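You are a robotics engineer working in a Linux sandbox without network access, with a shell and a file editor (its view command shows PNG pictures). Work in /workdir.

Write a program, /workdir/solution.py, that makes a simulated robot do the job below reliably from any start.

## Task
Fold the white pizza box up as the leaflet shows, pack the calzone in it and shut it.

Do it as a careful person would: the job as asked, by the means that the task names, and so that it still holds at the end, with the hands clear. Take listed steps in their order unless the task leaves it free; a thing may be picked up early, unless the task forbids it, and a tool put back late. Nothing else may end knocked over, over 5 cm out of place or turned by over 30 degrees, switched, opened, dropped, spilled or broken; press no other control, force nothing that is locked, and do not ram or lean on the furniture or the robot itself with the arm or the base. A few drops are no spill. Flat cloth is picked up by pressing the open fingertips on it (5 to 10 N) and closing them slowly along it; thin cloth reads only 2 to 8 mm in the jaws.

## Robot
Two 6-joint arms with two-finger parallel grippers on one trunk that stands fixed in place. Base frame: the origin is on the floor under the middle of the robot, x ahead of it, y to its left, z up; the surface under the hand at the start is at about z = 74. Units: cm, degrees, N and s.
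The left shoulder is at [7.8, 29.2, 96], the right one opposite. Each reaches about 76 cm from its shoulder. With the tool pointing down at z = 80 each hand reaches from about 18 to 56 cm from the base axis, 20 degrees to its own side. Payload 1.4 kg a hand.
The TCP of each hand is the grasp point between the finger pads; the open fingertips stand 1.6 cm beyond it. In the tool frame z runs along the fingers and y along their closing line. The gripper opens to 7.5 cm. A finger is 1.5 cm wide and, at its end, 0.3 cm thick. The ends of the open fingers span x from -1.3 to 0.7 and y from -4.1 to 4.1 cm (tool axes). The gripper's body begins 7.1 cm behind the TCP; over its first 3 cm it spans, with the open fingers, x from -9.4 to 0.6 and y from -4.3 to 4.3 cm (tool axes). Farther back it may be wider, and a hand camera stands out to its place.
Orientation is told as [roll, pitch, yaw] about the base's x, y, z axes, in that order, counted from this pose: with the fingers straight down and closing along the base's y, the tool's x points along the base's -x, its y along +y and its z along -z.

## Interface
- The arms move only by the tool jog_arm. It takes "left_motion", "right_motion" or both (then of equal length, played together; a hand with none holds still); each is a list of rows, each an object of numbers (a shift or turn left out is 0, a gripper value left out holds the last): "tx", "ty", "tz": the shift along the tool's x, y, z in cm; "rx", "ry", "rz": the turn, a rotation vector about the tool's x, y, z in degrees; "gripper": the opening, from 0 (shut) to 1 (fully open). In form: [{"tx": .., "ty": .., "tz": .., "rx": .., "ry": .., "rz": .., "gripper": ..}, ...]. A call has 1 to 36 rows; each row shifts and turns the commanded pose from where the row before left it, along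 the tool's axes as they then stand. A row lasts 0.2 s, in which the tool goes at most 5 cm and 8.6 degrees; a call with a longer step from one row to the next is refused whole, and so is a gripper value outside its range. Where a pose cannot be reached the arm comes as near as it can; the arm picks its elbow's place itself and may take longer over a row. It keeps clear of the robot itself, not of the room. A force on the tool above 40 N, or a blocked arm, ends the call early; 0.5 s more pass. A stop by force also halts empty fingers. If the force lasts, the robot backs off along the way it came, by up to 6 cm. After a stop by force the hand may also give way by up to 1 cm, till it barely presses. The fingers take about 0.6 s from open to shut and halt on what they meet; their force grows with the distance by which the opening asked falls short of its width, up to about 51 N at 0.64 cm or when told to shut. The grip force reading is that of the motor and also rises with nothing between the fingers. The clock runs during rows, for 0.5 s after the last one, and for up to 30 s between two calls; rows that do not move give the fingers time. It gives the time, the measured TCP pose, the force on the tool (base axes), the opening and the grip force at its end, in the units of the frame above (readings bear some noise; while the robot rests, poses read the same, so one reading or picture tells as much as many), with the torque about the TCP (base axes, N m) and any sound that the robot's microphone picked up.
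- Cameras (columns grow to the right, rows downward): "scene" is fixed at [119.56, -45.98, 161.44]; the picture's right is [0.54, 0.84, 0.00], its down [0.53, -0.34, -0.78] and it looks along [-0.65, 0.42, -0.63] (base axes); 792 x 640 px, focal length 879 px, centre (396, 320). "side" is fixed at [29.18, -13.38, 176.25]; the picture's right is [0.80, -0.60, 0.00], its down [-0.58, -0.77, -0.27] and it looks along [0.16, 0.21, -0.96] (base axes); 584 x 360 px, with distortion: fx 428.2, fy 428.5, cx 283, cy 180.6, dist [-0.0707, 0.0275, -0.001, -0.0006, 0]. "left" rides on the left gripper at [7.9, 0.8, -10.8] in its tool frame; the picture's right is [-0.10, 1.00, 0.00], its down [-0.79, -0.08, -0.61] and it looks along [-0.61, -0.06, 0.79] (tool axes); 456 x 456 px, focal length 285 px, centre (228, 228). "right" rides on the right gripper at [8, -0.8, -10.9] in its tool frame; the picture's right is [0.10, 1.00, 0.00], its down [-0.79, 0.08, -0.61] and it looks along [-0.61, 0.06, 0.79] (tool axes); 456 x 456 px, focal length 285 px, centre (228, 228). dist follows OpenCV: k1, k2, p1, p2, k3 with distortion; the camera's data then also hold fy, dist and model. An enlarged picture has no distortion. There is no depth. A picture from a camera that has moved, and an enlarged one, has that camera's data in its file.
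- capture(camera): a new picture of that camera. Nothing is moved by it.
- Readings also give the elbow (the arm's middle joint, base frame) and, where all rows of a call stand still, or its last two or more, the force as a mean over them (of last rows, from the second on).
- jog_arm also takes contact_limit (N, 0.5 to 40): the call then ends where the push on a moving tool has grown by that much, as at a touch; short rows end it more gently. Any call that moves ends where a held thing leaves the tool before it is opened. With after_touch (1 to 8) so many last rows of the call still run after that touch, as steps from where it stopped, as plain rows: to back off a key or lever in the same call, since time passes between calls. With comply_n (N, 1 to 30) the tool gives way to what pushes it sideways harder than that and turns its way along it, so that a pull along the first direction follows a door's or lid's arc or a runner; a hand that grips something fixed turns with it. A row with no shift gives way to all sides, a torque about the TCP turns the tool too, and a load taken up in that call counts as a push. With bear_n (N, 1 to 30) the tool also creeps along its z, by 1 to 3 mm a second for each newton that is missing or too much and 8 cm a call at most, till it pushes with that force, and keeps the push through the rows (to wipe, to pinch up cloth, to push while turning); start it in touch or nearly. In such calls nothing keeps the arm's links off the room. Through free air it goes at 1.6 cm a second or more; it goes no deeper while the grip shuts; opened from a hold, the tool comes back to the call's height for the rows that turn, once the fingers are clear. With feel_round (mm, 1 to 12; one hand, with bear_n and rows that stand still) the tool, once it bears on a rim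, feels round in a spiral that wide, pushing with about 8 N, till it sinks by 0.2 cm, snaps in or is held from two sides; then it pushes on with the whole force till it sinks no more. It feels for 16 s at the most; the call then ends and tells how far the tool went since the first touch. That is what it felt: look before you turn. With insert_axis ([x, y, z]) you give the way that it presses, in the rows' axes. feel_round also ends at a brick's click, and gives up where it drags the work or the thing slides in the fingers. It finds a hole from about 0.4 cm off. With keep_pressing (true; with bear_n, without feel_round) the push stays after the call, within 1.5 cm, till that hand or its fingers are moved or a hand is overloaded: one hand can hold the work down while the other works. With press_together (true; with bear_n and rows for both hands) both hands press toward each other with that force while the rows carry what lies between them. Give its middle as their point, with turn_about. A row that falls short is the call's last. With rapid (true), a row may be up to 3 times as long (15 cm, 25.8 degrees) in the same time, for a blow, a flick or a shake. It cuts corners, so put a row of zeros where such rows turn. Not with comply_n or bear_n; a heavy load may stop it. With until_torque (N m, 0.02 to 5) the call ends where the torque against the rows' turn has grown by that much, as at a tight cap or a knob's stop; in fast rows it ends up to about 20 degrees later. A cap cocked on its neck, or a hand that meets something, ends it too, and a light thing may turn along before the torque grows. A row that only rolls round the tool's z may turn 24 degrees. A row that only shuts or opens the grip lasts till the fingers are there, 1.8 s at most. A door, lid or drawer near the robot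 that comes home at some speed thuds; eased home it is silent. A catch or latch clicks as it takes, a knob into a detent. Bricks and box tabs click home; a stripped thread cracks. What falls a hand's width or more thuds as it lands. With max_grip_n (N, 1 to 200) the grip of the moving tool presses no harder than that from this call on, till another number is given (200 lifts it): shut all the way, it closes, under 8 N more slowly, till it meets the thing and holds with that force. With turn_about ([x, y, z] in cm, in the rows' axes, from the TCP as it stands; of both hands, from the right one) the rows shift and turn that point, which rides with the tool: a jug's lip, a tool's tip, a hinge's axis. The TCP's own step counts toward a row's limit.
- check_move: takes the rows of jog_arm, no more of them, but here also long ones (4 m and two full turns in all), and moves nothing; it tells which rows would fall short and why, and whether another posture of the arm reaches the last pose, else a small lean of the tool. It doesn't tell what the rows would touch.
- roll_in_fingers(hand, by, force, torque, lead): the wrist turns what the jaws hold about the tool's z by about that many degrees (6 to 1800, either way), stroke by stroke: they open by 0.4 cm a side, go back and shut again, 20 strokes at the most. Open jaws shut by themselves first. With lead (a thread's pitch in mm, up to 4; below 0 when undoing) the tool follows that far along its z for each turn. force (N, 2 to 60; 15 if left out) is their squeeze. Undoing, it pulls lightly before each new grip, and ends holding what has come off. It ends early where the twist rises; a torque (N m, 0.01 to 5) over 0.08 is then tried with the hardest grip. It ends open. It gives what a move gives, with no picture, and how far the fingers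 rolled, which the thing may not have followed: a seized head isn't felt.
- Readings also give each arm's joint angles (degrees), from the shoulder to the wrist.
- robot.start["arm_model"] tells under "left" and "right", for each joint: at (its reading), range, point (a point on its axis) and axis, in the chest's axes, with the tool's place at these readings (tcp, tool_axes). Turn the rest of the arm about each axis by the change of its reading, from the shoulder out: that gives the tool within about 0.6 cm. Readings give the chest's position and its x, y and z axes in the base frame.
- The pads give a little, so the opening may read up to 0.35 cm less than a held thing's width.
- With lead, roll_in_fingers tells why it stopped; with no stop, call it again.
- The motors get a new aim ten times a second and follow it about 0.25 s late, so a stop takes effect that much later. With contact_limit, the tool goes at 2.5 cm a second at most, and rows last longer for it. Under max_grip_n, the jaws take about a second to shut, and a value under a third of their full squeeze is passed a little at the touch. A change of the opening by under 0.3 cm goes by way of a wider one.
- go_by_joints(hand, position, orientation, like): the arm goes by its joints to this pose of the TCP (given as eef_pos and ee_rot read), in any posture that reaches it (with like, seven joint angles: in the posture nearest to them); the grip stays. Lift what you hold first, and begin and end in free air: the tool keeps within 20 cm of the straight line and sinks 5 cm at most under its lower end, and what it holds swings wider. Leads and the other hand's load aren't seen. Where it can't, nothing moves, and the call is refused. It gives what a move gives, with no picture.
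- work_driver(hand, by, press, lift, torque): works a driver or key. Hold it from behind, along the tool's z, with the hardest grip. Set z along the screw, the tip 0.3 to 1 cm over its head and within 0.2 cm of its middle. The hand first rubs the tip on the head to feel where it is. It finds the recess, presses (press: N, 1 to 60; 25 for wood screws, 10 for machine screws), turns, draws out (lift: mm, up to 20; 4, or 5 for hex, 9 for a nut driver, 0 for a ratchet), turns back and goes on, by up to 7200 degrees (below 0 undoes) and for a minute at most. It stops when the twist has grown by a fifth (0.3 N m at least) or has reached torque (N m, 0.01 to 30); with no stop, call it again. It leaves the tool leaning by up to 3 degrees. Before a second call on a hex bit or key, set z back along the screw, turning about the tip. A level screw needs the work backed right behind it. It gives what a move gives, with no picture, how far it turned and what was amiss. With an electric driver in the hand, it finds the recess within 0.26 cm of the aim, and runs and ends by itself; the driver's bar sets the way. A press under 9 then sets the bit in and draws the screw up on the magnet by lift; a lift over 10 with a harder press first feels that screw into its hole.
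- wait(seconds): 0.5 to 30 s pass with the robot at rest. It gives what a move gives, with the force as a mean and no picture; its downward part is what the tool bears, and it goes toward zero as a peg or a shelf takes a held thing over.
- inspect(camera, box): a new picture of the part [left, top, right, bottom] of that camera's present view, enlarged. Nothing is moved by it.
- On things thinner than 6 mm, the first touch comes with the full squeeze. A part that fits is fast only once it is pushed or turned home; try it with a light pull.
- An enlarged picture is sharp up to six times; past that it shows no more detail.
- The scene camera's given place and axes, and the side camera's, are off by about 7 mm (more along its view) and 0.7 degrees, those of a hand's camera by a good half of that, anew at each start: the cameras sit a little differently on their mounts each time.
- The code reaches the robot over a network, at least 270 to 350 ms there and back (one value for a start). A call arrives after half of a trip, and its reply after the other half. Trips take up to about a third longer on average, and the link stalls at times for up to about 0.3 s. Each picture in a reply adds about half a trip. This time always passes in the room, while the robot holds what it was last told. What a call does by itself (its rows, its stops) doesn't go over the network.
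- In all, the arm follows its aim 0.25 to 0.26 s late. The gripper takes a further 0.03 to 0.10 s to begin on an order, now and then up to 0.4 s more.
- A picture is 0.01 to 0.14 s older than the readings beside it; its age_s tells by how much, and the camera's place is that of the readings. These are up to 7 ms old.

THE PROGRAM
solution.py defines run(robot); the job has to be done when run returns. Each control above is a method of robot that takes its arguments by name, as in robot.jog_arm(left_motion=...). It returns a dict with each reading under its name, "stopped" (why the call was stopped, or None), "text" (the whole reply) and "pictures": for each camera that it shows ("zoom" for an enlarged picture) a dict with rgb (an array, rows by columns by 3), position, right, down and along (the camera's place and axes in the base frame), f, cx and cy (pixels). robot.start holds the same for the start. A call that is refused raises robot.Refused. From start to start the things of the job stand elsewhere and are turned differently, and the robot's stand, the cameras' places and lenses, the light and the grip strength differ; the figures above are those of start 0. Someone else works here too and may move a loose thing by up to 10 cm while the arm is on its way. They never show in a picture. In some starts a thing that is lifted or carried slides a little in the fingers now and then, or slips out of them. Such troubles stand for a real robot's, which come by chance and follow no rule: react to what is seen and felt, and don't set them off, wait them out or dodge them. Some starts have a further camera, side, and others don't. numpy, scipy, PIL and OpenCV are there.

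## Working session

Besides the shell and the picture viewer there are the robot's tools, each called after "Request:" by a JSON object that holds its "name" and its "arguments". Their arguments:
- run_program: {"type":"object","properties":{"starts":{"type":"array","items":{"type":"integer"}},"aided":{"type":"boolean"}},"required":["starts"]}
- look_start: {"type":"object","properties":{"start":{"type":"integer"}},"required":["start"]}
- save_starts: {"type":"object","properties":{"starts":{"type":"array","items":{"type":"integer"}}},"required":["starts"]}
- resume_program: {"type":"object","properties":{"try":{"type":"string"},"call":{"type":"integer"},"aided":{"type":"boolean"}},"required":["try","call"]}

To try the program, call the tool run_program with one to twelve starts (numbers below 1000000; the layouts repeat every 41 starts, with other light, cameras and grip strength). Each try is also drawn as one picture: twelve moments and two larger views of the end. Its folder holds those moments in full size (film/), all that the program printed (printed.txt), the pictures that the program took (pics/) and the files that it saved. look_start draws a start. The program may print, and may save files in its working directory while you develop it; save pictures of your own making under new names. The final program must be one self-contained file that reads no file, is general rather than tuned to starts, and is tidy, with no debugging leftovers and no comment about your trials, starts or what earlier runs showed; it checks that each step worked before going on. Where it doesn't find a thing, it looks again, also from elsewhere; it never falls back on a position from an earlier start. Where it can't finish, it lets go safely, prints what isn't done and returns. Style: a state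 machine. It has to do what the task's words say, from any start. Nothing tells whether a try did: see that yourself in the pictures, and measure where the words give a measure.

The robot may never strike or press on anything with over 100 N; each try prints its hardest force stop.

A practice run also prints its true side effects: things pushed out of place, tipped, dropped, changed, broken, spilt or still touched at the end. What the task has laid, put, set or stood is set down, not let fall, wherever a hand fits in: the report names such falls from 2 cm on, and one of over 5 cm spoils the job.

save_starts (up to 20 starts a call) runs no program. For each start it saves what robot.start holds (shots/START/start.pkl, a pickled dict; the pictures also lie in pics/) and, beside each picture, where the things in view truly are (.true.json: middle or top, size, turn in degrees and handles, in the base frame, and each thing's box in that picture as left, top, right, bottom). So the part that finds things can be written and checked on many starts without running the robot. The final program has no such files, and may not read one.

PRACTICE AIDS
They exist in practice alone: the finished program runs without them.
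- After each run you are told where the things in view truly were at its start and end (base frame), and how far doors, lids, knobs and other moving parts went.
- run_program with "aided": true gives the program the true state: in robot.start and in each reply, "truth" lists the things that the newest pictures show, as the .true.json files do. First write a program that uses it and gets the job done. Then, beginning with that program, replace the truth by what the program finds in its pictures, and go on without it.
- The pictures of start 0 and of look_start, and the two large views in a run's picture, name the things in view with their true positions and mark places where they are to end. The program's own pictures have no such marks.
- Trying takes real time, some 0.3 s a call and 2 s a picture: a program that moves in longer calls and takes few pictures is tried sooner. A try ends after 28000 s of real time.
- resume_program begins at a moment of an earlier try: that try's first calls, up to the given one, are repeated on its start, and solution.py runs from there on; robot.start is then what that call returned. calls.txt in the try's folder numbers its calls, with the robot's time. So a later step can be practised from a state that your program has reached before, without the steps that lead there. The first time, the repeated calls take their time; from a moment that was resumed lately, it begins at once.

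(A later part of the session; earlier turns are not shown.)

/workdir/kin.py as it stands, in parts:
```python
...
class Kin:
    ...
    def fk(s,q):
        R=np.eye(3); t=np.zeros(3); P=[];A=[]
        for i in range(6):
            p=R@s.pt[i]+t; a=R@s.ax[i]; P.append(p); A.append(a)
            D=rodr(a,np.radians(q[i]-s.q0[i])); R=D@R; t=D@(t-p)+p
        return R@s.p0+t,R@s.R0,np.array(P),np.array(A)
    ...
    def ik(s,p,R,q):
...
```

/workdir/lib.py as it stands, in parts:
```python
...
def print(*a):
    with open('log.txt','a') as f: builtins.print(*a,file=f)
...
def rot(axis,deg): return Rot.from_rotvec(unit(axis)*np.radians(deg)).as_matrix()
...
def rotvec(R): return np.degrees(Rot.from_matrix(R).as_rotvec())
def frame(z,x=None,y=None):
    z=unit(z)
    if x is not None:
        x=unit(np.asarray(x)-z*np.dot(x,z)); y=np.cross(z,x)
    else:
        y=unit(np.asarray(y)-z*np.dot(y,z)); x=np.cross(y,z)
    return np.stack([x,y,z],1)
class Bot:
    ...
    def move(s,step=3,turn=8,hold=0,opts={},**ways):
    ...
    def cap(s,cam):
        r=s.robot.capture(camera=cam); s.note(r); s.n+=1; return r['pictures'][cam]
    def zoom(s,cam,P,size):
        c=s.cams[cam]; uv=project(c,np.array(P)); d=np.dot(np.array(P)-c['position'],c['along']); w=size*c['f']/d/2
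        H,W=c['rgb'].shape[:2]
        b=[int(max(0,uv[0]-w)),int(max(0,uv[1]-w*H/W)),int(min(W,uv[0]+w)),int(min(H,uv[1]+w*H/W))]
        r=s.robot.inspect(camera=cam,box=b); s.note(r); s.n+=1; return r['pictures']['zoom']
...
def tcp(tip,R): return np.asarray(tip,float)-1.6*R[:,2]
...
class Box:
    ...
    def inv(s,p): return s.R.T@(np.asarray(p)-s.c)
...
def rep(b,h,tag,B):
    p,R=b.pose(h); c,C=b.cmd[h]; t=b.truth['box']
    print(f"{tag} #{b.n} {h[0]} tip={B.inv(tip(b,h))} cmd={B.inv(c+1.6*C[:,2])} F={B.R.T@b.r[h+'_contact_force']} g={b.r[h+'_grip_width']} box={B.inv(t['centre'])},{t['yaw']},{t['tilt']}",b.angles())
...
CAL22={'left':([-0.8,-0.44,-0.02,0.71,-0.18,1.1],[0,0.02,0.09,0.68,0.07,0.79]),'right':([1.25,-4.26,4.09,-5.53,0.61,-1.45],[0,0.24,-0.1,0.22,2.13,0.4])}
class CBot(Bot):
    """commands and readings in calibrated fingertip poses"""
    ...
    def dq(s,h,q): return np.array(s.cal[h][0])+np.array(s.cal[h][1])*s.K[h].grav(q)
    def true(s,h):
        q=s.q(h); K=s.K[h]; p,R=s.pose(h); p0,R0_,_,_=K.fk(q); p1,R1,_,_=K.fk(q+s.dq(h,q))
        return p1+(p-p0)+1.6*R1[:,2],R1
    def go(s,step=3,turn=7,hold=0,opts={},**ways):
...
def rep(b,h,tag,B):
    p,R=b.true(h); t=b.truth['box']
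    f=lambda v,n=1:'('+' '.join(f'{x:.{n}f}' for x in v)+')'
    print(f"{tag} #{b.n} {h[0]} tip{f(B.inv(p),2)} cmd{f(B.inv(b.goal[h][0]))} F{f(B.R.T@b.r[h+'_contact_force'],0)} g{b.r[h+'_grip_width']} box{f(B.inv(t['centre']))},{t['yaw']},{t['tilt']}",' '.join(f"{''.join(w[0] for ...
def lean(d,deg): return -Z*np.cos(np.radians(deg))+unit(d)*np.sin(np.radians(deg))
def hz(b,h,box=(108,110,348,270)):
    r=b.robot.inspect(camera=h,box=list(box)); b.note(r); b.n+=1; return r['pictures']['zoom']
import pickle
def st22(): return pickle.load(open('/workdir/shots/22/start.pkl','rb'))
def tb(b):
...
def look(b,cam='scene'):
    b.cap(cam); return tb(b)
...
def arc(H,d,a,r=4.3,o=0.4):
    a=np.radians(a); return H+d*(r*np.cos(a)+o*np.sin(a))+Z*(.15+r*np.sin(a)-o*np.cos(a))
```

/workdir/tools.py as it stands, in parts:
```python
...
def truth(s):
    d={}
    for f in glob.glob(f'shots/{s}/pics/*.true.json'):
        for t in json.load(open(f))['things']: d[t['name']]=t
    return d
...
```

```bash
cd /workdir && cat >> lib.py <<'E'
STIFF=np.array([70,70,70,13,12,10.])
def _go(s,step=3,turn=7,hold=0,opts={},**ways):
    out={}
    if not hasattr(s,'F'): s.F={h:np.zeros(3) for h in s.K}
    for h,way in ways.items():
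        K=s.K[h]; q=s.q(h); p,R=s.goal[h]; F=s.F[h]; path=[]
        for w in way:
            t,Q=np.asarray(w[0],float),w[1]; g=w[2] if len(w)>2 else None; G=np.asarray(w[3],float) if len(w)>3 else np.zeros(3)
            rv=rotvec(R.T@Q); n=max(1,int(np.ceil(max(np.linalg.norm(tcp(t,Q)-tcp(p,R))/step,np.linalg.norm(rv)/turn,np.linalg.norm(G-F)/4)-1e-6)))
            for i in range(1,n+1):
                Ri=R@Rot.from_rotvec(np.radians(rv)*i/n).as_matrix(); ti=p+(t-p)*i/n; pi=tcp(ti,Ri)
                q,e=K.ik(pi,Ri,q)
                if e>.3 and i==n: print('  IK short',h,round(e,1),q)
                a,A,P,Ax=K.fk(q); tau=np.cross(Ax,ti-P)@(F+(G-F)*i/n)/100
                c,C,_,_=K.fk(np.clip(q-s.dq(h,q)+np.degrees(tau/STIFF),K.lim[:,0],K.lim[:,1]))
                path.append((c,C,g))
            p,R,F=t,Q,G
        s.goal[h]=(p,R); s.F[h]=F; out[h]=path
    r=s.move(step=4.9,turn=8.5,hold=hold,opts=opts,**out)
    if r['stopped']:
        for h in ways: s.goal[h]=s.true(h); s.F[h]=np.zeros(3)
    return r
CBot.go=_go
def sync(b,h):
    p,R,_,_=b.K[h].fk(b.q(h)); b.cmd[h]=(p,R); b.goal[h]=b.true(h)
def pin(b,h,P,R,n=10,g=0):
    b.go(**{h:[(P+Z*5,R,g)]},opts=dict(max_grip_n=200)); sync(b,h)
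    b.go(**{h:[(P,R),(P,R,None,-Z*n)]},step=2)
def unpin(b,h,up=8):
    p,R=b.goal[h]; b.go(**{h:[(p,R),(p+Z*up,R)]}); sync(b,h)
def pinch(b,h,H,d,L,x,roll=30,n=12,f=12,tilt=None):
    R=frame(-Z,x=x) if tilt is None else frame(tilt,y=frame(-Z,x=x)[:,1]); c=H+d*(L+.7-3.75)+Z*.1; ax=np.cross(d,Z); F=-Z*f
    b.go(**{h:[(c+Z*3,R,1)]},opts=dict(max_grip_n=200)); sync(b,h)
    I=c-d*3.4
    way=[(c,R),(c,R,None,F),(c,R,None,F)]+[(c,R,0,F)]*6
    for a in np.arange(3,roll+.1,3):
        Q=rot(ax,a); way.append((I+Q@(c-I),Q@R,None,F))
    b.go(**{h:way},step=1.2,opts=dict(max_grip_n=n))
def release(b,h,up=5):
    p,R=b.goal[h]; b.go(**{h:[(p,R,1,b.F[h])]},opts=dict(max_grip_n=200))
    b.go(**{h:[(p,R),(p+Z*up,R)]}); sync(b,h)
def nrm(d,a): a=np.radians(a); return -d*np.sin(a)+Z*np.cos(a)
E
cat > solution.py <<'E'
from sys import path; path.insert(0,'/workdir')
from lib import *
def run(robot):
    b=CBot(robot,st22(),CAL22); B=look(b)
    RR=frame(lean(B.u,25),x=B.v)
    b.go(left=[(B(11,0,12),frame(-Z,x=B.v),1)])
    pin(b,'right',B(-7,0,.3),RR,12); B2=look(b); rep(b,'right','pin',B)
    H=B(8.65,0)
    pinch(b,'left',H,B.u,5.33,B.v,roll=30); look(b); rep(b,'left','rolled',B); rep(b,'right','pin',B)
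    release(b,'left'); look(b); rep(b,'left','free',B)
    R=frame(lean(-B.u,20)-B.v*.2,x=B.v)
    b.go(left=[(B(15.5,0,4),R,0)]); sync(b,'left')
    W=lambda a:(arc(H,B.u,a,4.4,.3),R,None,nrm(B.u,a)*(1+a/35))
    b.go(left=[(B(15.5,0,.1),R),(B(13,0,.2),R)]+[W(a) for a in range(15,91,10)],step=.8); look(b); rep(b,'left','90',B)
    b.go(left=[W(a) for a in range(95,141,10)],step=.8); look(b); rep(b,'left','135',B); rep(b,'right','pin',B)
    b.go(left=[W(a) for a in range(145,176,10)],step=.8,hold=3); b.zoom('side',B(6,0,3),36); rep(b,'left','175',B); rep(b,'right','pin',B)
    b.go(left=[(arc(H,B.u,a,4.4,.6),R) for a in range(150,59,-15)],step=1.5); b.zoom('side',B(6,0,3),36); rep(b,'left','off',B)
E
```

```text
(no output)
```

Request:
{"name": "run_program", "arguments": {"starts": [22], "aided": true}}

```text
start 22: the program ran to its end; ended at 40 s after 20 calls; force stops 0; side effects: takeout box is still touched; picture: runs/020_start22/film.png
truly, at the start (base frame, cm): white pizza box middle [38.5, 2.6, 74.1], turned 48.0 degrees; calzone middle [62.6, -18.0, 76.7], turned -144.0 degrees; white pizza box inside top [38.4, 2.7, 74.3], turned 48.0 degrees; white pizza box back wall middle [29.8, 10.5, 74.1], turned to -0.0 degrees (shut 90.0, open 0.0); white pizza box right back ear middle [37.4, 18.9, 74.1], turned to 0.0 degrees (shut 90.0, open 0.0); white pizza box lid middle [21.4, 18.1, 74.1], turned to 0.0 degrees (shut 90.0, open 0.0); white pizza box right lid wing middle [28.1, 26.0, 74.1], turned to 0.0 degrees (shut 90.0, open 0.0); white pizza box left back ear middle [22.2, 2.1, 74.1], turned to 0.0 degrees (shut 90.0, open 0.0); white pizza box right side middle [46.1, 11.0, 74.1], turned to 0.0 degrees (shut 90.0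, open 0.0); white pizza box left lid wing middle [14.2, 10.7, 74.1], turned to 0.0 degrees (shut 90.0, open 0.0); white pizza box left side middle [30.9, -5.8, 74.1], turned to 0.0 degrees (shut 90.0, open 0.0); white pizza box left front ear middle [39.6, -13.7, 74.1], turned to -0.0 degrees (shut 90.0, open 0.0); white pizza box lid flap middle [13.4, 25.4, 74.1], turned to 0.0 degrees (shut 90.0, open 0.0); white pizza box front wall middle [47.3, -5.4, 74.1], turned to -0.0 degrees (shut 90.0, open 0.0); white pizza box right front ear middle [54.8, 3.1, 74.1], turned to -0.0 degrees (shut 90.0, open 0.0); white pizza box wall top middle [49.5, -7.4, 74.1], turned to -0.0 degrees (shut 90.0, open 0.0)
truly, at the end (base frame, cm): white pizza box middle [38.6, 2.7, 74.1], turned 48.0 degrees; calzone middle [62.6, -18.0, 76.7], turned -144.0 degrees; white pizza box inside top [38.4, 2.8, 74.3], turned 48.0 degrees; white pizza box left side middle [31.0, -5.7, 74.2], turned to 0.1 degrees (shut 90.0, open 0.0); white pizza box right side middle [46.2, 11.0, 74.2], turned to 0.1 degrees (shut 90.0, open 0.0); white pizza box left back ear middle [22.3, 2.2, 74.2], turned to 0.1 degrees (shut 90.0, open 0.0); white pizza box left front ear middle [39.7, -13.6, 74.2], turned to 0.0 degrees (shut 90.0, open 0.0); white pizza box right back ear middle [37.4, 18.9, 74.2], turned to 0.1 degrees (shut 90.0, open 0.0); white pizza box right front ear middle [54.9, 3.1, 74.2], turned to -0.0 degrees (shut 90.0, open 0.0); white pizza box back wall middle [29.8, 10.6, 74.1], turned to 0.1 degrees (shut 90.0, open 0.0); white pizza box front wall middle [47.3, -5.3, 74.2], turned to 0.0 degrees (shut 90.0, open 0.0); white pizza box wall top middle [49.5, -7.3, 74.2], turned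 to -0.0 degrees (shut 90.0, open 0.0); white pizza box inner wall middle [51.7, -9.3, 74.2], turned to -0.0 degrees (shut 90.0, open 0.0); white pizza box left lid wing middle [14.3, 10.8, 74.2], turned to 0.0 degrees (shut 90.0, open 0.0); white pizza box right lid wing middle [28.1, 26.0, 74.2], turned to -0.0 degrees (shut 90.0, open 0.0); white pizza box lid middle [21.4, 18.2, 74.2], turned to -0.1 degrees (shut 90.0, open 0.0)
truly, parts that move: white pizza box back wall turns from 90 (shut) to 0 (open) degrees: -0 at the start, -0 to 0.1 on the way, 0.1 at the end; white pizza box right back ear turns from 90 (shut) to 0 (open) degrees: 0 at the start, 0 to 0.1 on the way, 0.1 at the end; white pizza box lid turns from 90 (shut) to 0 (open) degrees: 0 at the start, -0.1 to 0 on the way, -0.1 at the end; white pizza box right lid wing turns from 90 (shut) to 0 (open) degrees: 0 at the start, 0 to 0 on the way, -0 at the end; white pizza box left back ear turns from 90 (shut) to 0 (open) degrees: 0 at the start, 0 to 0.1 on the way, 0.1 at the end; white pizza box right side turns from 90 (shut) to 0 (open) degrees: 0 at the start, 0 to 0.1 on the way, 0.1 at the end; white pizza box left lid wing turns from 90 (shut) to 0 (open) degrees: 0 at the start, 0 to 0 on the way, 0 at the end; white pizza box left side turns from 90 (shut) to 0 (open) degrees: 0 at the start, 0 to 0.1 on the way, 0.1 at the end
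```

```bash
cd /workdir && ./lg
```

```text
/workdir/runs/020_start22
pin #5 r tip(-7.52 -0.22 0.21) cmd(-7.0 -0.0 0.3) F(-4 -2 20) g0.0 box(0.0 0.0 0.1),48.0,0 
rolled #8 l tip(9.11 0.11 1.32) cmd(10.5 0.0 1.8) F(-2 1 14) g4.08 box(0.1 -0.1 0.1),48.0,0 
pin #8 r tip(-7.49 -0.20 0.21) cmd(-7.0 -0.0 0.3) F(-5 -2 19) g0.0 box(0.1 -0.1 0.1),48.0,0 
free #11 l tip(10.76 0.33 6.31) cmd(10.8 0.3 6.3) F(-1 0 -1) g7.51 box(0.1 -0.1 0.1),48.0,0 
90 #14 l tip(7.56 0.52 4.37) cmd(9.3 0.0 4.5) F(2 -2 -1) g0.0 box(0.1 -0.1 0.1),48.0,0 
135 #16 l tip(4.02 1.10 2.44) cmd(5.8 -0.0 3.5) F(1 -2 -0) g0.0 box(0.1 -0.0 0.1),48.0,0 
pin #16 r tip(-7.47 -0.19 0.21) cmd(-7.0 -0.0 0.3) F(-4 -2 18) g0.0 box(0.1 -0.0 0.1),48.0,0 
175 #18 l tip(3.91 1.11 0.47) cmd(4.3 -0.0 0.8) F(2 -2 7) g0.0 box(0.1 -0.0 0.1),48.0,0 
pin #18 r tip(-7.47 -0.19 0.19) cmd(-7.0 -0.0 0.3) F(-5 -3 19) g0.0 box(0.1 -0.0 0.1),48.0,0 
off #20 l tip(11.26 0.14 3.65) cmd(11.4 -0.0 3.7) F(-2 5 1) g0.0 box(0.1 -0.0 0.1),48.0,0 
```

```bash
cd /workdir && cat > solution.py <<'E'
from sys import path; path.insert(0,'/workdir')
from lib import *
def run(robot):
    b=CBot(robot,st22(),CAL22); B=look(b)
    H=B(8.65,0); d=B.u
    for beta,N,g in ((5,3,1),(5,6,1),(15,3,1),(15,6,1),(28,3,1),(28,6,1),(20,4,0),(35,4,0)):
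        B=look(b); H=B(8.65,0); d=B.u
        R=frame(lean(-d,beta)-B.v*.15,y=rot(B.v,beta)@d*(1 if frame(-Z,x=B.v)[:,1]@d>0 else -1)); y=R[:,1]*np.sign(R[:,1]@d)
        off=-y*3.75*g
        b.go(left=[(H+d*6.3+Z*2+off,R,g)]); sync(b,'left')
        E=H+d*5.33
        way=[(E+d*.9+off,R),(E+d*.9+off,R,None,-Z*5),(E+off,R,None,-Z*5-d*2),(E+off,R,None,-Z*4-d*(N+2)),(E+off,R,None,-Z*2-d*N)]
        b.go(left=way,step=1,hold=1); b.cap('left'); rep(b,'left',f'{beta} {N} {g} at {B.inv(b.true("left")[0]-off)}',B)
        b.go(left=[(E+off+Z*z,R,None,-d*N+Z*.7) for z in (.3,.6,.9)],hold=1); b.cap('left'); rep(b,'left',f'   up {B.inv(b.true("left")[0]-off)}',B)
        b.go(left=[(E+off+Z*.9+d,R),(E+off+Z*3+d,R)])
E
```

```text
(no output)
```

Request:
{"name": "resume_program", "arguments": {"try": "020_start22", "call": 5, "aided": true}}

```text
start 22: the program ran to its end; ended at 79 s after 57 calls; force stops 0; side effects: takeout box is still touched; picture: runs/021_start22/film.png
truly, at the start (base frame, cm): white pizza box middle [38.5, 2.6, 74.1], turned 48.0 degrees; calzone middle [62.6, -18.0, 76.7], turned -144.0 degrees; white pizza box inside top [38.4, 2.7, 74.3], turned 48.0 degrees; white pizza box back wall middle [29.8, 10.5, 74.1], turned to -0.0 degrees (shut 90.0, open 0.0); white pizza box right back ear middle [37.4, 18.9, 74.1], turned to 0.0 degrees (shut 90.0, open 0.0); white pizza box lid middle [21.4, 18.1, 74.1], turned to 0.0 degrees (shut 90.0, open 0.0); white pizza box right lid wing middle [28.1, 26.0, 74.1], turned to 0.0 degrees (shut 90.0, open 0.0); white pizza box left back ear middle [22.2, 2.1, 74.1], turned to 0.0 degrees (shut 90.0, open 0.0); white pizza box right side middle [46.1, 11.0, 74.1], turned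 to 0.0 degrees (shut 90.0, open 0.0); white pizza box left lid wing middle [14.2, 10.7, 74.1], turned to 0.0 degrees (shut 90.0, open 0.0); white pizza box left side middle [30.9, -5.8, 74.1], turned to 0.0 degrees (shut 90.0, open 0.0); white pizza box left front ear middle [39.6, -13.7, 74.1], turned to -0.0 degrees (shut 90.0, open 0.0); white pizza box lid flap middle [13.4, 25.4, 74.1], turned to 0.0 degrees (shut 90.0, open 0.0); white pizza box front wall middle [47.3, -5.4, 74.1], turned to -0.0 degrees (shut 90.0, open 0.0); white pizza box right front ear middle [54.8, 3.1, 74.1], turned to -0.0 degrees (shut 90.0, open 0.0); white pizza box wall top middle [49.5, -7.4, 74.1], turned to -0.0 degrees (shut 90.0, open 0.0)
truly, at the end (base frame, cm): white pizza box middle [38.6, 2.7, 74.1], turned 48.0 degrees; calzone middle [62.6, -18.0, 76.7], turned -144.0 degrees; white pizza box inside top [38.4, 2.8, 74.3], turned 48.0 degrees; white pizza box left side middle [31.0, -5.7, 74.2], turned to 0.1 degrees (shut 90.0, open 0.0); white pizza box right side middle [46.2, 11.1, 74.2], turned to 0.8 degrees (shut 90.0, open 0.0); white pizza box right front ear middle [54.9, 3.2, 74.2], turned to -0.0 degrees (shut 90.0, open 0.0); white pizza box left back ear middle [22.3, 2.2, 74.2], turned to 0.1 degrees (shut 90.0, open 0.0); white pizza box left front ear middle [39.7, -13.5, 74.2], turned to 0.0 degrees (shut 90.0, open 0.0); white pizza box back wall middle [29.8, 10.7, 74.1], turned to 0.1 degrees (shut 90.0, open 0.0); white pizza box right back ear middle [37.4, 19.0, 74.2], turned to 0.0 degrees (shut 90.0, open 0.0); white pizza box front wall middle [47.3, -5.2, 74.2], turned to 0.0 degrees (shut 90.0, open 0.0); white pizza box wall top middle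 [49.6, -7.2, 74.2], turned to -0.0 degrees (shut 90.0, open 0.0); white pizza box inner wall middle [51.7, -9.2, 74.2], turned to -0.0 degrees (shut 90.0, open 0.0); white pizza box left lid wing middle [14.3, 10.9, 74.2], turned to 0.0 degrees (shut 90.0, open 0.0); white pizza box lid middle [21.4, 18.3, 74.2], turned to -0.1 degrees (shut 90.0, open 0.0); white pizza box right lid wing middle [28.1, 26.1, 74.2], turned to -0.0 degrees (shut 90.0, open 0.0)
truly, parts that move: white pizza box back wall turns from 90 (shut) to 0 (open) degrees: -0 at the start, -0 to 0.1 on the way, 0.1 at the end; white pizza box right back ear turns from 90 (shut) to 0 (open) degrees: 0 at the start, 0 to 0 on the way, 0 at the end; white pizza box lid turns from 90 (shut) to 0 (open) degrees: 0 at the start, -0.1 to 0 on the way, -0.1 at the end; white pizza box right lid wing turns from 90 (shut) to 0 (open) degrees: 0 at the start, 0 to 0 on the way, -0 at the end; white pizza box left back ear turns from 90 (shut) to 0 (open) degrees: 0 at the start, 0 to 0.1 on the way, 0.1 at the end; white pizza box right side turns from 90 (shut) to 0 (open) degrees: 0 at the start, 0 to 3 on the way, 0.8 at the end; white pizza box left lid wing turns from 90 (shut) to 0 (open) degrees: 0 at the start, 0 to 0 on the way, 0 at the end; white pizza box left side turns from 90 (shut) to 0 (open) degrees: 0 at the start, 0 to 0.1 on the way, 0.1 at the end
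```

```bash
cd /workdir && ./lg
```

```text
/workdir/runs/021_start22
5 3 1 at [14.41  0.04  0.16] #5 l tip(10.68 0.04 0.48) cmd(10.2 -0.0 0.3) F(4 -0 4) g7.51 box(0.0 0.0 0.1),48.0,0 
   up [13.7   0.18  0.48] #7 l tip(9.96 0.18 0.81) cmd(10.2 -0.0 1.2) F(1 4 -1) g7.51 box(0.0 0.0 0.1),48.0,0 rs=2.0
5 6 1 at [14.19  0.1   0.14] #12 l tip(10.46 0.10 0.47) cmd(10.2 -0.0 0.3) F(6 1 5) g7.51 box(0.0 0.0 0.1),48.0,0 rs=1.2
   up [13.52  0.11  0.33] #14 l tip(9.78 0.11 0.65) cmd(10.2 -0.0 1.2) F(5 1 -2) g7.51 box(0.0 0.0 0.1),48.0,0 rs=1.4
15 3 1 at [14.39  0.18  0.22] #19 l tip(10.77 0.18 1.19) cmd(10.4 -0.0 1.0) F(4 2 5) g7.51 box(0.0 0.0 0.1),48.0,0 rs=1.2
   up [13.7   0.18  0.42] #21 l tip(10.07 0.18 1.39) cmd(10.4 -0.0 1.9) F(3 -0 -2) g7.51 box(0.0 0.0 0.1),48.0,0 rs=1.0
15 6 1 at [13.46  0.03  0.27] #26 l tip(9.84 0.03 1.25) cmd(10.4 -0.0 1.0) F(3 3 6) g7.51 box(0.0 0.0 0.1),48.0,0 rs=0.6
   up [13.46  0.03  0.44] #28 l tip(9.83 0.03 1.41) cmd(10.4 -0.0 1.9) F(5 2 -2) g7.51 box(0.0 0.0 0.1),48.0,0 rs=1.1
28 3 1 at [14.6  -0.01  0.26] #33 l tip(11.29 -0.01 2.02) cmd(10.7 -0.0 1.8) F(5 -0 4) g7.51 box(0.0 0.0 0.1),48.0,0 rs=1.1
   up [13.66  0.02  0.49] #35 l tip(10.35 0.02 2.25) cmd(10.7 -0.0 2.7) F(2 1 -1) g7.51 box(0.0 0.0 0.1),48.0,0 rs=0.7
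28 6 1 at [13.54 -0.14  0.3 ] #40 l tip(10.23 -0.14 2.06) cmd(10.7 0.0 1.8) F(5 0 4) g7.51 box(0.0 0.0 0.1),48.0,0 rs=0.6
   up [13.53 -0.16  0.62] #42 l tip(10.22 -0.16 2.38) cmd(10.7 0.0 2.7) F(5 1 -2) g7.51 box(0.0 0.0 0.1),48.0,0 rs=3.0
20 4 0 at [13.79 -0.1   0.2 ] #47 l tip(13.79 -0.10 0.20) cmd(14.0 0.0 0.0) F(2 5 4) g0.0 box(0.0 0.0 0.1),48.0,0 rs=0.9
   up [13.8  -0.12  0.44] #49 l tip(13.80 -0.12 0.44) cmd(14.0 0.0 0.9) F(5 -2 -3) g0.0 box(0.0 0.0 0.1),48.0,0 rs=1.7
35 4 0 at [13.83  0.16  0.21] #54 l tip(13.83 0.16 0.21) cmd(14.0 0.0 0.0) F(1 7 4) g0.0 box(0.0 0.0 0.1),48.0,0 rs=1.0
   up [12.03  0.31  1.25] #56 l tip(12.03 0.31 1.25) cmd(14.0 0.0 0.9) F(-0 1 -1) g0.0 box(0.0 0.0 0.1),48.0,0 rs=0.8
  IK short left 0.6 [ 10.38  83.15  19.65  88.    55.91 -32.73]
```

```bash
cd /workdir && cat > solution.py <<'E'
from sys import path; path.insert(0,'/workdir')
from lib import *
def run(robot):
    b=CBot(robot,st22(),CAL22); B=look(b)
    H=B(8.65,0); d=B.u
    for beta,N,g in ((15,7,1),(28,7,1),(5,7,1),(20,7,0),(15,10,1)):
        B=look(b); H=B(8.65,0); d=B.u
        R=frame(lean(-d,beta)-B.v*.25,y=rot(B.v,beta)@d*(1 if frame(-Z,x=B.v)[:,1]@d>0 else -1)); y=R[:,1]*np.sign(R[:,1]@d)
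        off=-y*3.75*g
        b.go(left=[(H+d*6.3+Z*2+off,R,g)]); sync(b,'left')
        E=H+d*5.33
        way=[(E+d*.9+off,R),(E+d*.9+off,R,None,-Z*5),(E+off,R,None,-Z*5-d*2),(E+off,R,None,-Z*4-d*(N+1)),(E+off,R,None,-Z*1-d*N)]
        b.go(left=way,step=1,hold=1); b.cap('left'); rep(b,'left',f'{beta} {N} {g} at {B.inv(b.true("left")[0]-off)}',B)
        def W(a,N): 
            r=rot(np.cross(d,Z),a)@d; return (H+r*5.33+off,R,None,-r*N+nrm(d,a)*min(3,1+a/4))
        for A in ((3,6,9),(12,16,20),(25,30,35,40)):
            b.go(left=[W(a,N) for a in A],hold=1); b.cap('left'); rep(b,'left',f'   up{A[-1]} {B.inv(b.true("left")[0]-off)}',B)
        if b.truth['right side']['now']>20: break
        p=b.goal['left'][0]; b.go(left=[(p+Z*2+d*2,R)])
    for A in (range(45,91,10),range(100,136,10),range(140,171,10)):
        b.go(left=[(arc(H,d,a,5.33-(a-40)/100,.1)+off,R,None,nrm(d,a)*(2.5+a/70)) for a in A],hold=1); b.zoom('side',B(6,0,3),36); rep(b,'left',f'   up{A[-1]} {B.inv(b.true("left")[0]-off)}',B)
    b.go(left=[(arc(H,B.u,a,4.4,.6)+off,R) for a in range(150,59,-15)],step=1.5); b.zoom('side',B(6,0,3),36); rep(b,'left','off',B)
E
```

```text
(no output)
```

Request:
{"name": "resume_program", "arguments": {"try": "020_start22", "call": 5, "aided": true}}

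```text
start 22: the program ran to its end; ended at 87 s after 64 calls; force stops 0; side effects: takeout box is still touched; picture: runs/022_start22/film.png
truly, at the start (base frame, cm): white pizza box middle [38.5, 2.6, 74.1], turned 48.0 degrees; calzone middle [62.6, -18.0, 76.7], turned -144.0 degrees; white pizza box inside top [38.4, 2.7, 74.3], turned 48.0 degrees; white pizza box back wall middle [29.8, 10.5, 74.1], turned to -0.0 degrees (shut 90.0, open 0.0); white pizza box right back ear middle [37.4, 18.9, 74.1], turned to 0.0 degrees (shut 90.0, open 0.0); white pizza box lid middle [21.4, 18.1, 74.1], turned to 0.0 degrees (shut 90.0, open 0.0); white pizza box right lid wing middle [28.1, 26.0, 74.1], turned to 0.0 degrees (shut 90.0, open 0.0); white pizza box left back ear middle [22.2, 2.1, 74.1], turned to 0.0 degrees (shut 90.0, open 0.0); white pizza box right side middle [46.1, 11.0, 74.1], turned to 0.0 degrees (shut 90.0, open 0.0); white pizza box left lid wing middle [14.2, 10.7, 74.1], turned to 0.0 degrees (shut 90.0, open 0.0); white pizza box left side middle [30.9, -5.8, 74.1], turned to 0.0 degrees (shut 90.0, open 0.0); white pizza box left front ear middle [39.6, -13.7, 74.1], turned to -0.0 degrees (shut 90.0, open 0.0); white pizza box lid flap middle [13.4, 25.4, 74.1], turned to 0.0 degrees (shut 90.0, open 0.0); white pizza box front wall middle [47.3, -5.4, 74.1], turned to -0.0 degrees (shut 90.0, open 0.0); white pizza box right front ear middle [54.8, 3.1, 74.1], turned to -0.0 degrees (shut 90.0, open 0.0); white pizza box wall top middle [49.5, -7.4, 74.1], turned to -0.0 degrees (shut 90.0, open 0.0)
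truly, at the end (base frame, cm): white pizza box middle [38.6, 2.8, 74.1], turned 48.0 degrees; calzone middle [62.6, -18.0, 76.7], turned -144.0 degrees; white pizza box inside top [38.5, 2.9, 74.3], turned 48.0 degrees; white pizza box left side middle [31.0, -5.6, 74.2], turned to 1.3 degrees (shut 90.0, open 0.0); white pizza box right side middle [46.2, 11.1, 74.2], turned to 0.2 degrees (shut 90.0, open 0.0); white pizza box left back ear middle [22.3, 2.3, 74.2], turned to 0.1 degrees (shut 90.0, open 0.0); white pizza box left front ear middle [39.7, -13.5, 74.2], turned to 0.0 degrees (shut 90.0, open 0.0); white pizza box right front ear middle [54.9, 3.2, 74.2], turned to 0.1 degrees (shut 90.0, open 0.0); white pizza box right back ear middle [37.5, 19.0, 74.2], turned to 0.0 degrees (shut 90.0, open 0.0); white pizza box back wall middle [29.8, 10.7, 74.2], turned to 1.0 degrees (shut 90.0, open 0.0); white pizza box front wall middle [47.3, -5.2, 74.2], turned to 0.1 degrees (shut 90.0, open 0.0); white pizza box wall top middle [49.5, -7.2, 74.2], turned to -0.0 degrees (shut 90.0, open 0.0); white pizza box inner wall middle [51.7, -9.2, 74.2], turned to -0.0 degrees (shut 90.0, open 0.0); white pizza box left lid wing middle [14.3, 11.0, 74.2], turned to 0.4 degrees (shut 90.0, open 0.0); white pizza box lid middle [21.5, 18.3, 74.2], turned to -1.2 degrees (shut 90.0, open 0.0); white pizza box right lid wing middle [28.1, 26.2, 74.2], turned to 1.2 degrees (shut 90.0, open 0.0)
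truly, parts that move: white pizza box back wall turns from 90 (shut) to 0 (open) degrees: -0 at the start, -0 to 1.5 on the way, 1 at the end; white pizza box right back ear turns from 90 (shut) to 0 (open) degrees: 0 at the start, 0 to 0.1 on the way, 0 at the end; white pizza box lid turns from 90 (shut) to 0 (open) degrees: 0 at the start, -1.4 to 0 on the way, -1.2 at the end; white pizza box right lid wing turns from 90 (shut) to 0 (open) degrees: 0 at the start, 0 to 1.2 on the way, 1.2 at the end; white pizza box left back ear turns from 90 (shut) to 0 (open) degrees: 0 at the start, 0 to 0.1 on the way, 0.1 at the end; white pizza box right side turns from 90 (shut) to 0 (open) degrees: 0 at the start, 0 to 8.4 on the way, 0.2 at the end; white pizza box left lid wing turns from 90 (shut) to 0 (open) degrees: 0 at the start, 0 to 0.4 on the way, 0.4 at the end; white pizza box left side turns from 90 (shut) to 0 (open) degrees: 0 at the start, 0 to 3.8 on the way, 1.3 at the end
```

```bash
cd /workdir && ./lg
```

```text
/workdir/runs/022_start22
15 7 1 at [13.48 -0.06  0.36] #5 l tip(9.86 -0.06 1.33) cmd(10.4 -0.0 1.0) F(7 1 4) g7.51 box(0.0 0.0 0.1),48.0,0 
   up9 [13.49 -0.05  0.62] #7 l tip(9.87 -0.05 1.59) cmd(10.3 0.0 1.8) F(8 -1 -2) g7.51 box(0.0 0.0 0.1),48.0,0 rs=1.8
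   up20 [13.43 -0.01  1.06] #9 l tip(9.81 -0.01 2.03) cmd(10.0 0.0 2.8) F(8 -2 -3) g7.51 box(0.0 0.0 0.2),48.0,0 rs=6.2
   up40 [13.33  0.01  1.81] #11 l tip(9.71 0.01 2.78) cmd(9.1 -0.0 4.4) F(7 -2 -1) g7.51 box(0.0 0.0 0.4),48.0,2 ls=2.0 rs=7.7 bw=0.7
28 7 1 at [13.56  0.08  0.39] #16 l tip(10.25 0.08 2.15) cmd(10.7 -0.0 1.8) F(7 2 5) g7.51 box(0.1 -0.1 0.1),48.0,0 ls=1.5 bw=1.1 l=-1.3
   up9 [13.54  0.07  0.57] #18 l tip(10.22 0.07 2.34) cmd(10.6 -0.0 2.6) F(6 2 -1) g7.51 box(0.1 -0.1 0.1),48.0,0 ls=1.5 rs=0.9 bw=1.1 l=-1.3
   up20 [9.43 0.58 2.11] #20 l tip(6.12 0.58 3.87) cmd(10.3 0.0 3.6) F(2 -3 1) g7.51 box(0.1 -0.1 0.1),48.0,0 ls=1.5 rs=0.8 bw=1.1 l=-1.3
   up40 [8.79 1.13 2.73] #22 l tip(5.48 1.13 4.49) cmd(9.4 -0.0 5.2) F(2 -2 -0) g7.51 box(0.1 -0.1 0.1),48.0,0 ls=1.4 rs=0.8 bw=1.1 l=-1.3
5 7 1 at [13.41 -0.05  0.25] #27 l tip(9.68 -0.05 0.58) cmd(10.2 0.0 0.3) F(7 -1 2) g7.51 box(0.0 0.0 0.1),48.0,0 ls=1.4 rs=0.8 bw=1.0 l=-1.3
   up9 [13.38 -0.07  0.8 ] #29 l tip(9.64 -0.07 1.13) cmd(10.2 0.0 1.2) F(8 -2 -1) g7.51 box(0.0 0.0 0.2),48.0,0 ls=1.4 rs=4.7 bw=1.0 l=-1.3
   up20 [13.31  0.02  1.4 ] #31 l tip(9.58 0.02 1.72) cmd(9.9 0.0 2.1) F(8 -0 -3) g7.51 box(0.0 0.0 0.4),48.0,1 ls=1.4 rs=6.5 bw=1.0 l=-1.0
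   up40 [13.14  0.06  2.37] #33 l tip(9.41 0.06 2.70) cmd(9.0 0.0 3.8) F(9 -1 -2) g7.51 box(-0.1 0.1 0.7),48.0,4 ls=3.8 rs=8.4 bw=1.5
20 7 0 at [13.62 -0.1   0.26] #38 l tip(13.62 -0.10 0.26) cmd(14.0 -0.0 0.0) F(5 3 3) g0.0 box(0.0 0.0 0.1),48.0,0 ls=0.9
   up9 [13.59 -0.12  0.49] #40 l tip(13.59 -0.12 0.49) cmd(13.9 0.0 0.8) F(9 -2 -2) g0.0 box(0.0 0.0 0.1),48.0,0 ls=0.9 rs=1.1
   up20 [13.58 -0.11  0.88] #42 l tip(13.58 -0.11 0.88) cmd(13.7 0.0 1.8) F(7 1 -2) g0.0 box(0.0 0.0 0.1),48.0,0 ls=0.9 rs=4.4
   up40 [8.51 0.97 2.35] #44 l tip(8.51 0.97 2.35) cmd(12.7 0.0 3.4) F(2 -2 0) g0.0 box(0.0 0.0 0.1),48.0,0 ls=0.9 rs=0.9
15 10 1 at [13.34 -0.02  0.3 ] #49 l tip(9.71 -0.02 1.27) cmd(10.4 -0.0 1.0) F(8 1 3) g7.51 box(0.0 0.0 0.1),48.0,0 ls=0.9 rs=0.8
   up9 [13.31 -0.03  0.53] #51 l tip(9.68 -0.03 1.50) cmd(10.3 -0.0 1.8) F(9 0 -1) g7.51 box(0.0 0.0 0.1),48.0,0 ls=0.9 rs=2.5
   up20 [13.27 -0.    0.93] #53 l tip(9.64 -0.00 1.90) cmd(10.0 -0.0 2.8) F(10 -0 -2) g7.51 box(0.0 0.0 0.2),48.0,0 ls=0.9 rs=5.5
   up40 [13.17  0.04  1.63] #55 l tip(9.55 0.04 2.60) cmd(9.1 -0.0 4.4) F(11 -3 -2) g7.51 box(0.0 0.0 0.4),48.0,2 ls=2.0 rs=7.9 bw=0.6
   up85 [7.13 0.33 5.11] #58 l tip(3.50 0.33 6.08) cmd(5.6 -0.0 6.0) F(2 -2 -2) g7.51 box(0.0 0.0 0.1),48.0,0 ls=1.3 bw=1.0 l=-1.2 rlw=1.2
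   up130 [4.14 0.93 3.23] #60 l tip(0.52 0.93 4.20) cmd(2.3 -0.0 4.6) F(0 -0 0) g7.51 box(0.0 0.0 0.1),48.0,0 ls=1.3 bw=1.0 l=-1.2 rlw=1.2
   up170 [4.26 1.11 0.62] #62 l tip(0.63 1.11 1.59) cmd(1.1 -0.0 1.9) F(1 -1 4) g7.48 box(0.0 0.0 0.1),48.0,0 ls=1.3 bw=1.0 l=-1.2 rlw=1.2
off #64 l tip(7.64 -0.03 4.96) cmd(7.7 -0.0 4.6) F(-1 4 1) g7.51 box(0.1 0.1 0.1),48.0,0 ls=1.3 bw=1.0 l=-1.2 rlw=1.2
```

```bash
cd /workdir && cat >> lib.py <<'E'
def margin(K,q): return np.min(np.minimum(q-K.lim[:,0],K.lim[:,1]-q))
def solve(b,h,t,R):
    K=b.K[h]; best=None
    az=np.degrees(np.arctan2(t[1]-K.pt[0][1],t[0]-K.pt[0][0]))
    for j6 in (0,-90,90):
        q,e=K.ik(tcp(t,R),R,[az,40,70,50,90,j6])
        if best is None or e<best[1]: best=(q,e)
        if e<.02: break
    return best
def pick(b,h,pts,z,y,tilts=(0,10,-10,20,-20,30,-30),signs=(1,-1),want=12):
    best=None
    for s in signs:
        for t in tilts:
            R=frame(z,y=np.asarray(y)*s); R=rot(R[:,1],t)@R; m=99
            for p in pts:
                q,e=solve(b,h,p,R); m=min(m,margin(b.K[h],q)-e*10)
            c=abs(t)*.3+3*max(0,want-m)+abs(q[5])*.02
            if best is None or c<best[0]: best=(c,R,s,t,m)
    if best[4]<2: print('  pick poor',h,best[2:])
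    return best[1]
def travel(b,h,t,R,g=None,high=86):
    K=b.K[h]; p,Q=b.goal[h]; t=np.asarray(t,float)
    if p[2]<high-1 : b.go(**{h:[(np.r_[p[:2],high],Q)]})
    top=np.r_[t[:2],max(high,t[2])]
    q0=b.q(h); q1,e=solve(b,h,top,R); n=int(np.abs(q1-q0).max()/5)+1; way=[]
    for i in range(1,n+1):
        c,C,_,_=K.fk(q0+(q1-q0)*i/n); way.append((c+1.6*C[:,2],C,g))
    b.go(**{h:way+[(t,R,g)]},opts=dict(max_grip_n=200)); sync(b,h)
def pin(b,h,P,z,y,n=12,g=0,**k):
    R=pick(b,h,[P,P+Z*10],z,y,**k); travel(b,h,P+Z*3,R,g)
    b.go(**{h:[(P,R),(P,R,None,-Z*n)]},step=2)
def lift(b,h,H,d,L,top=60,N=7,beta=10,f=3,**k):
    E=H+d*L; y=d*np.cos(np.radians(beta))-Z*np.sin(np.radians(beta)); off=-y*3.75
    R=pick(b,h,[E+off,E+off+Z*10],lean(-d,beta),y,**k)
    travel(b,h,E+d*1+Z*2+off,R,1)
    way=[(E+d*.9+off,R),(E+d*.9+off,R,None,-Z*5),(E+off,R,None,-Z*5-d*2),(E+off,R,None,-Z*4-d*(N+1)),(E+off,R,None,-Z*1-d*N)]
    for a in np.arange(4,top+1,4):
        r=rot(np.cross(d,Z),a)@d; way.append((H+r*L+off,R,None,-r*N*min(1,max(0,(60-a)/30))+nrm(d,a)*f*min(1,.4+a/12)))
    b.go(**{h:way},step=1,hold=1); return R,off
def sweep(b,h,H,d,a0,a1,r=4.3,beta=15,f=3,**k):
    R=pick(b,h,[H+d*6,H-d*4,H+Z*10],lean(-d,beta),d,**k)
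    travel(b,h,arc(H,d,a0-10,r+2.5),R,0)
    b.go(**{h:[(arc(H,d,a0-10,r),R)]+[(arc(H,d,a,r,.3),R,None,nrm(d,a)*f*(.7+a/170)) for a in np.linspace(a0,a1,int((a1-a0)/10)+1)]},step=1,hold=2); return R
def away(b,h):
    p,R=b.goal[h]; s=1 if h=='left' else -1
    travel(b,h,[30,s*32,92],frame(lean([1,0,0],10),y=[0,1,0]))
E
cat > solution.py <<'E'
from sys import path; path.insert(0,'/workdir')
from lib import *
def run(robot):
    b=CBot(robot,st22(),CAL22); B=look(b)
    for s,w,p in ((1,'left','right'),(-1,'right','left')):
        d=B.u*s; H=B(8.65*s,0)
        pin(b,p,B(-2.5*s,0,.3),lean(d,25),d)
        R,off=lift(b,w,H,d,5.33,top=64); b.cap('side'); rep(b,w,'lifted',B)
        t=b.goal[w][0]; b.go(**{w:[(t+d*3,R),(t+d*3+Z*5,R)]}); B=look(b,'side'); rep(b,w,'rest',B); H=B(8.65*s,0)
        R=sweep(b,w,H,d,25,170 if s>0 else 160); b.zoom('side',B(0,0,3),40); rep(b,w,'swept',B); rep(b,p,'pin',B)
        b.go(**{w:[(arc(H,d,a,4.6,.6),R) for a in range(150,59,-15)]+[(H+d*4+Z*9,R)]},step=1.5); B=look(b,'side'); rep(b,w,'off',B)
        unpin(b,p)
        if s>0: away(b,p)
E
```

```text
(no output)
```

Request:
{"name": "run_program", "arguments": {"starts": [22], "aided": true}}

```text
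start 22: the program ran to its end; ended at 76 s after 32 calls; force stops 0; side effects: none; picture: runs/023_start22/film.png
truly, at the start (base frame, cm): white pizza box middle [38.5, 2.6, 74.1], turned 48.0 degrees; calzone middle [62.6, -18.0, 76.7], turned -144.0 degrees; white pizza box inside top [38.4, 2.7, 74.3], turned 48.0 degrees; white pizza box back wall middle [29.8, 10.5, 74.1], turned to -0.0 degrees (shut 90.0, open 0.0); white pizza box right back ear middle [37.4, 18.9, 74.1], turned to 0.0 degrees (shut 90.0, open 0.0); white pizza box lid middle [21.4, 18.1, 74.1], turned to 0.0 degrees (shut 90.0, open 0.0); white pizza box right lid wing middle [28.1, 26.0, 74.1], turned to 0.0 degrees (shut 90.0, open 0.0); white pizza box left back ear middle [22.2, 2.1, 74.1], turned to 0.0 degrees (shut 90.0, open 0.0); white pizza box right side middle [46.1, 11.0, 74.1], turned to 0.0 degrees (shut 90.0, open 0.0); white pizza box left lid wing middle [14.2, 10.7, 74.1], turned to 0.0 degrees (shut 90.0, open 0.0); white pizza box left side middle [30.9, -5.8, 74.1], turned to 0.0 degrees (shut 90.0, open 0.0); white pizza box left front ear middle [39.6, -13.7, 74.1], turned to -0.0 degrees (shut 90.0, open 0.0); white pizza box lid flap middle [13.4, 25.4, 74.1], turned to 0.0 degrees (shut 90.0, open 0.0); white pizza box front wall middle [47.3, -5.4, 74.1], turned to -0.0 degrees (shut 90.0, open 0.0); white pizza box right front ear middle [54.8, 3.1, 74.1], turned to -0.0 degrees (shut 90.0, open 0.0); white pizza box wall top middle [49.5, -7.4, 74.1], turned to -0.0 degrees (shut 90.0, open 0.0)
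truly, at the end (base frame, cm): white pizza box middle [38.7, 2.9, 74.1], turned 48.0 degrees; calzone middle [62.6, -18.0, 76.7], turned -144.0 degrees; white pizza box inside top [38.6, 3.0, 74.3], turned 48.0 degrees; white pizza box left side middle [31.2, -5.4, 74.7], turned to 11.9 degrees (shut 90.0, open 0.0); white pizza box right side middle [46.4, 11.2, 74.2], turned to 0.1 degrees (shut 90.0, open 0.0); white pizza box back wall middle [30.0, 10.9, 74.2], turned to 0.0 degrees (shut 90.0, open 0.0); white pizza box left back ear middle [22.5, 2.5, 74.7], turned to 0.1 degrees (shut 90.0, open 0.0); white pizza box front wall middle [47.5, -5.1, 74.2], turned to 0.0 degrees (shut 90.0, open 0.0); white pizza box left front ear middle [39.8, -13.3, 74.7], turned to 0.1 degrees (shut 90.0, open 0.0); white pizza box right back ear middle [37.7, 19.2, 74.2], turned to 0.1 degrees (shut 90.0, open 0.0); white pizza box right front ear middle [55.0, 3.3, 74.2], turned to 0.0 degrees (shut 90.0, open 0.0); white pizza box wall top middle [49.7, -7.1, 74.2], turned to -0.0 degrees (shut 90.0, open 0.0); white pizza box inner wall middle [51.9, -9.1, 74.2], turned to -0.0 degrees (shut 90.0, open 0.0); white pizza box lid middle [21.7, 18.5, 74.2], turned to -0.0 degrees (shut 90.0, open 0.0); white pizza box left lid wing middle [14.5, 11.1, 74.2], turned to 0.0 degrees (shut 90.0, open 0.0); white pizza box right lid wing middle [28.3, 26.3, 74.2], turned to 0.0 degrees (shut 90.0, open 0.0)
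truly, parts that move: white pizza box back wall turns from 90 (shut) to 0 (open) degrees: -0 at the start, -0 to -0 on the way, 0 at the end; white pizza box right back ear turns from 90 (shut) to 0 (open) degrees: 0 at the start, 0 to 0.1 on the way, 0.1 at the end; white pizza box lid turns from 90 (shut) to 0 (open) degrees: 0 at the start, 0 to 0 on the way, -0 at the end; white pizza box right lid wing turns from 90 (shut) to 0 (open) degrees: 0 at the start, 0 to 0 on the way, 0 at the end; white pizza box left back ear turns from 90 (shut) to 0 (open) degrees: 0 at the start, 0 to 0.1 on the way, 0.1 at the end; white pizza box right side turns from 90 (shut) to 0 (open) degrees: 0 at the start, 0 to 0.1 on the way, 0.1 at the end; white pizza box left lid wing turns from 90 (shut) to 0 (open) degrees: 0 at the start, 0 to 0 on the way, 0 at the end; white pizza box left side turns from 90 (shut) to 0 (open) degrees: 0 at the start, 0 to 13.4 on the way, 11.9 at the end
```

```bash
cd /workdir && ./lg
```

```text
/workdir/runs/023_start22
lifted #6 l tip(5.84 0.13 5.22) cmd(7.3 -0.0 5.4) F(-0 -2 -0) g7.51 box(0.0 0.0 0.1),48.0,0 
rest #8 l tip(10.10 0.34 9.49) cmd(10.3 0.0 10.4) F(-1 1 -2) g7.51 box(0.0 0.0 0.1),48.0,0 
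swept #12 l tip(3.79 1.02 0.52) cmd(4.5 -0.0 1.2) F(1 -0 6) g0.0 box(0.0 0.0 0.1),48.0,0 
pin #12 r tip(-2.77 -0.06 0.11) cmd(-2.5 -0.0 0.3) F(-3 -0 17) g0.0 box(0.0 0.0 0.1),48.0,0 
off #14 l tip(12.48 0.28 8.02) cmd(12.6 -0.0 9.0) F(-2 3 -1) g0.0 box(0.0 0.0 0.1),48.0,0 
lifted #23 r tip(-5.26 -0.42 6.28) cmd(-7.3 0.0 5.4) F(-1 0 0) g7.51 box(0.1 -0.0 0.1),48.0,0 ls=13.4
rest #25 r tip(-10.66 0.10 9.96) cmd(-10.4 0.0 10.4) F(-0 0 -2) g7.51 box(0.0 0.0 0.1),48.0,0 ls=13.4
swept #29 r tip(-13.72 0.45 -0.13) cmd(-4.7 -0.0 1.9) F(-13 -1 10) g0.0 box(0.3 -0.0 0.1),48.0,0 
pin #29 l tip(2.55 0.20 0.31) cmd(2.4 -0.0 0.3) F(2 -1 14) g0.0 box(0.3 -0.0 0.1),48.0,0 
off #31 r tip(-13.09 0.01 8.46) cmd(-12.9 -0.1 9.0) F(0 -0 -1) g0.0 box(0.0 0.0 0.1),48.0,0 ls=11.9
```

```bash
cd /workdir && head -8 runs/023_start22/calls.txt | cut -c1-150; cat > solution.py <<'E'
from sys import path; path.insert(0,'/workdir')
from lib import *
def run(robot):
    b=CBot(robot,st22(),CAL22); B=look(b); h='left'
    H=B(8.65,0); d=B.u; L=5.33; beta=10; N=7; f=3
    E=H+d*L; y=d*np.cos(np.radians(beta))-Z*np.sin(np.radians(beta)); off=-y*3.75
    R=pick(b,h,[E+off,E+off+Z*10],lean(-d,beta),y); print(B.R.T@R)
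    travel(b,h,E+d*1+Z*2+off,R,1)
    side=np.sign(R[:,1]@d); box=(300,150,380,230) if side>0 else (76,150,156,230)
    def st(tag,way):
        b.go(left=way,step=1,hold=1); hz(b,h,box); rep(b,h,f'{tag} {B.inv(b.true(h)[0]-off)}',B)
    st('down',[(E+d*.9+off,R),(E+d*.9+off,R,None,-Z*5)])
    st('in',[(E+off,R,None,-Z*5-d*2),(E+off,R,None,-Z*4-d*(N+1))])
    st('in2',[(E+off,R,None,-Z*1-d*N)])
    for a in (4,8,12,16,20,28,36,44,52):
        r=rot(np.cross(d,Z),a)@d; st(a,[(H+r*L+off,R,None,-r*N*min(1,max(0,(60-a)/30))+nrm(d,a)*f*min(1,.4+a/12))])
E
```

```text
1 0.3 s capture
2 4.3 s jog_arm
3 6.2 s jog_arm
4 10.5 s jog_arm
5 16.6 s jog_arm
6 16.9 s capture
7 18.6 s jog_arm
8 18.9 s capture
```

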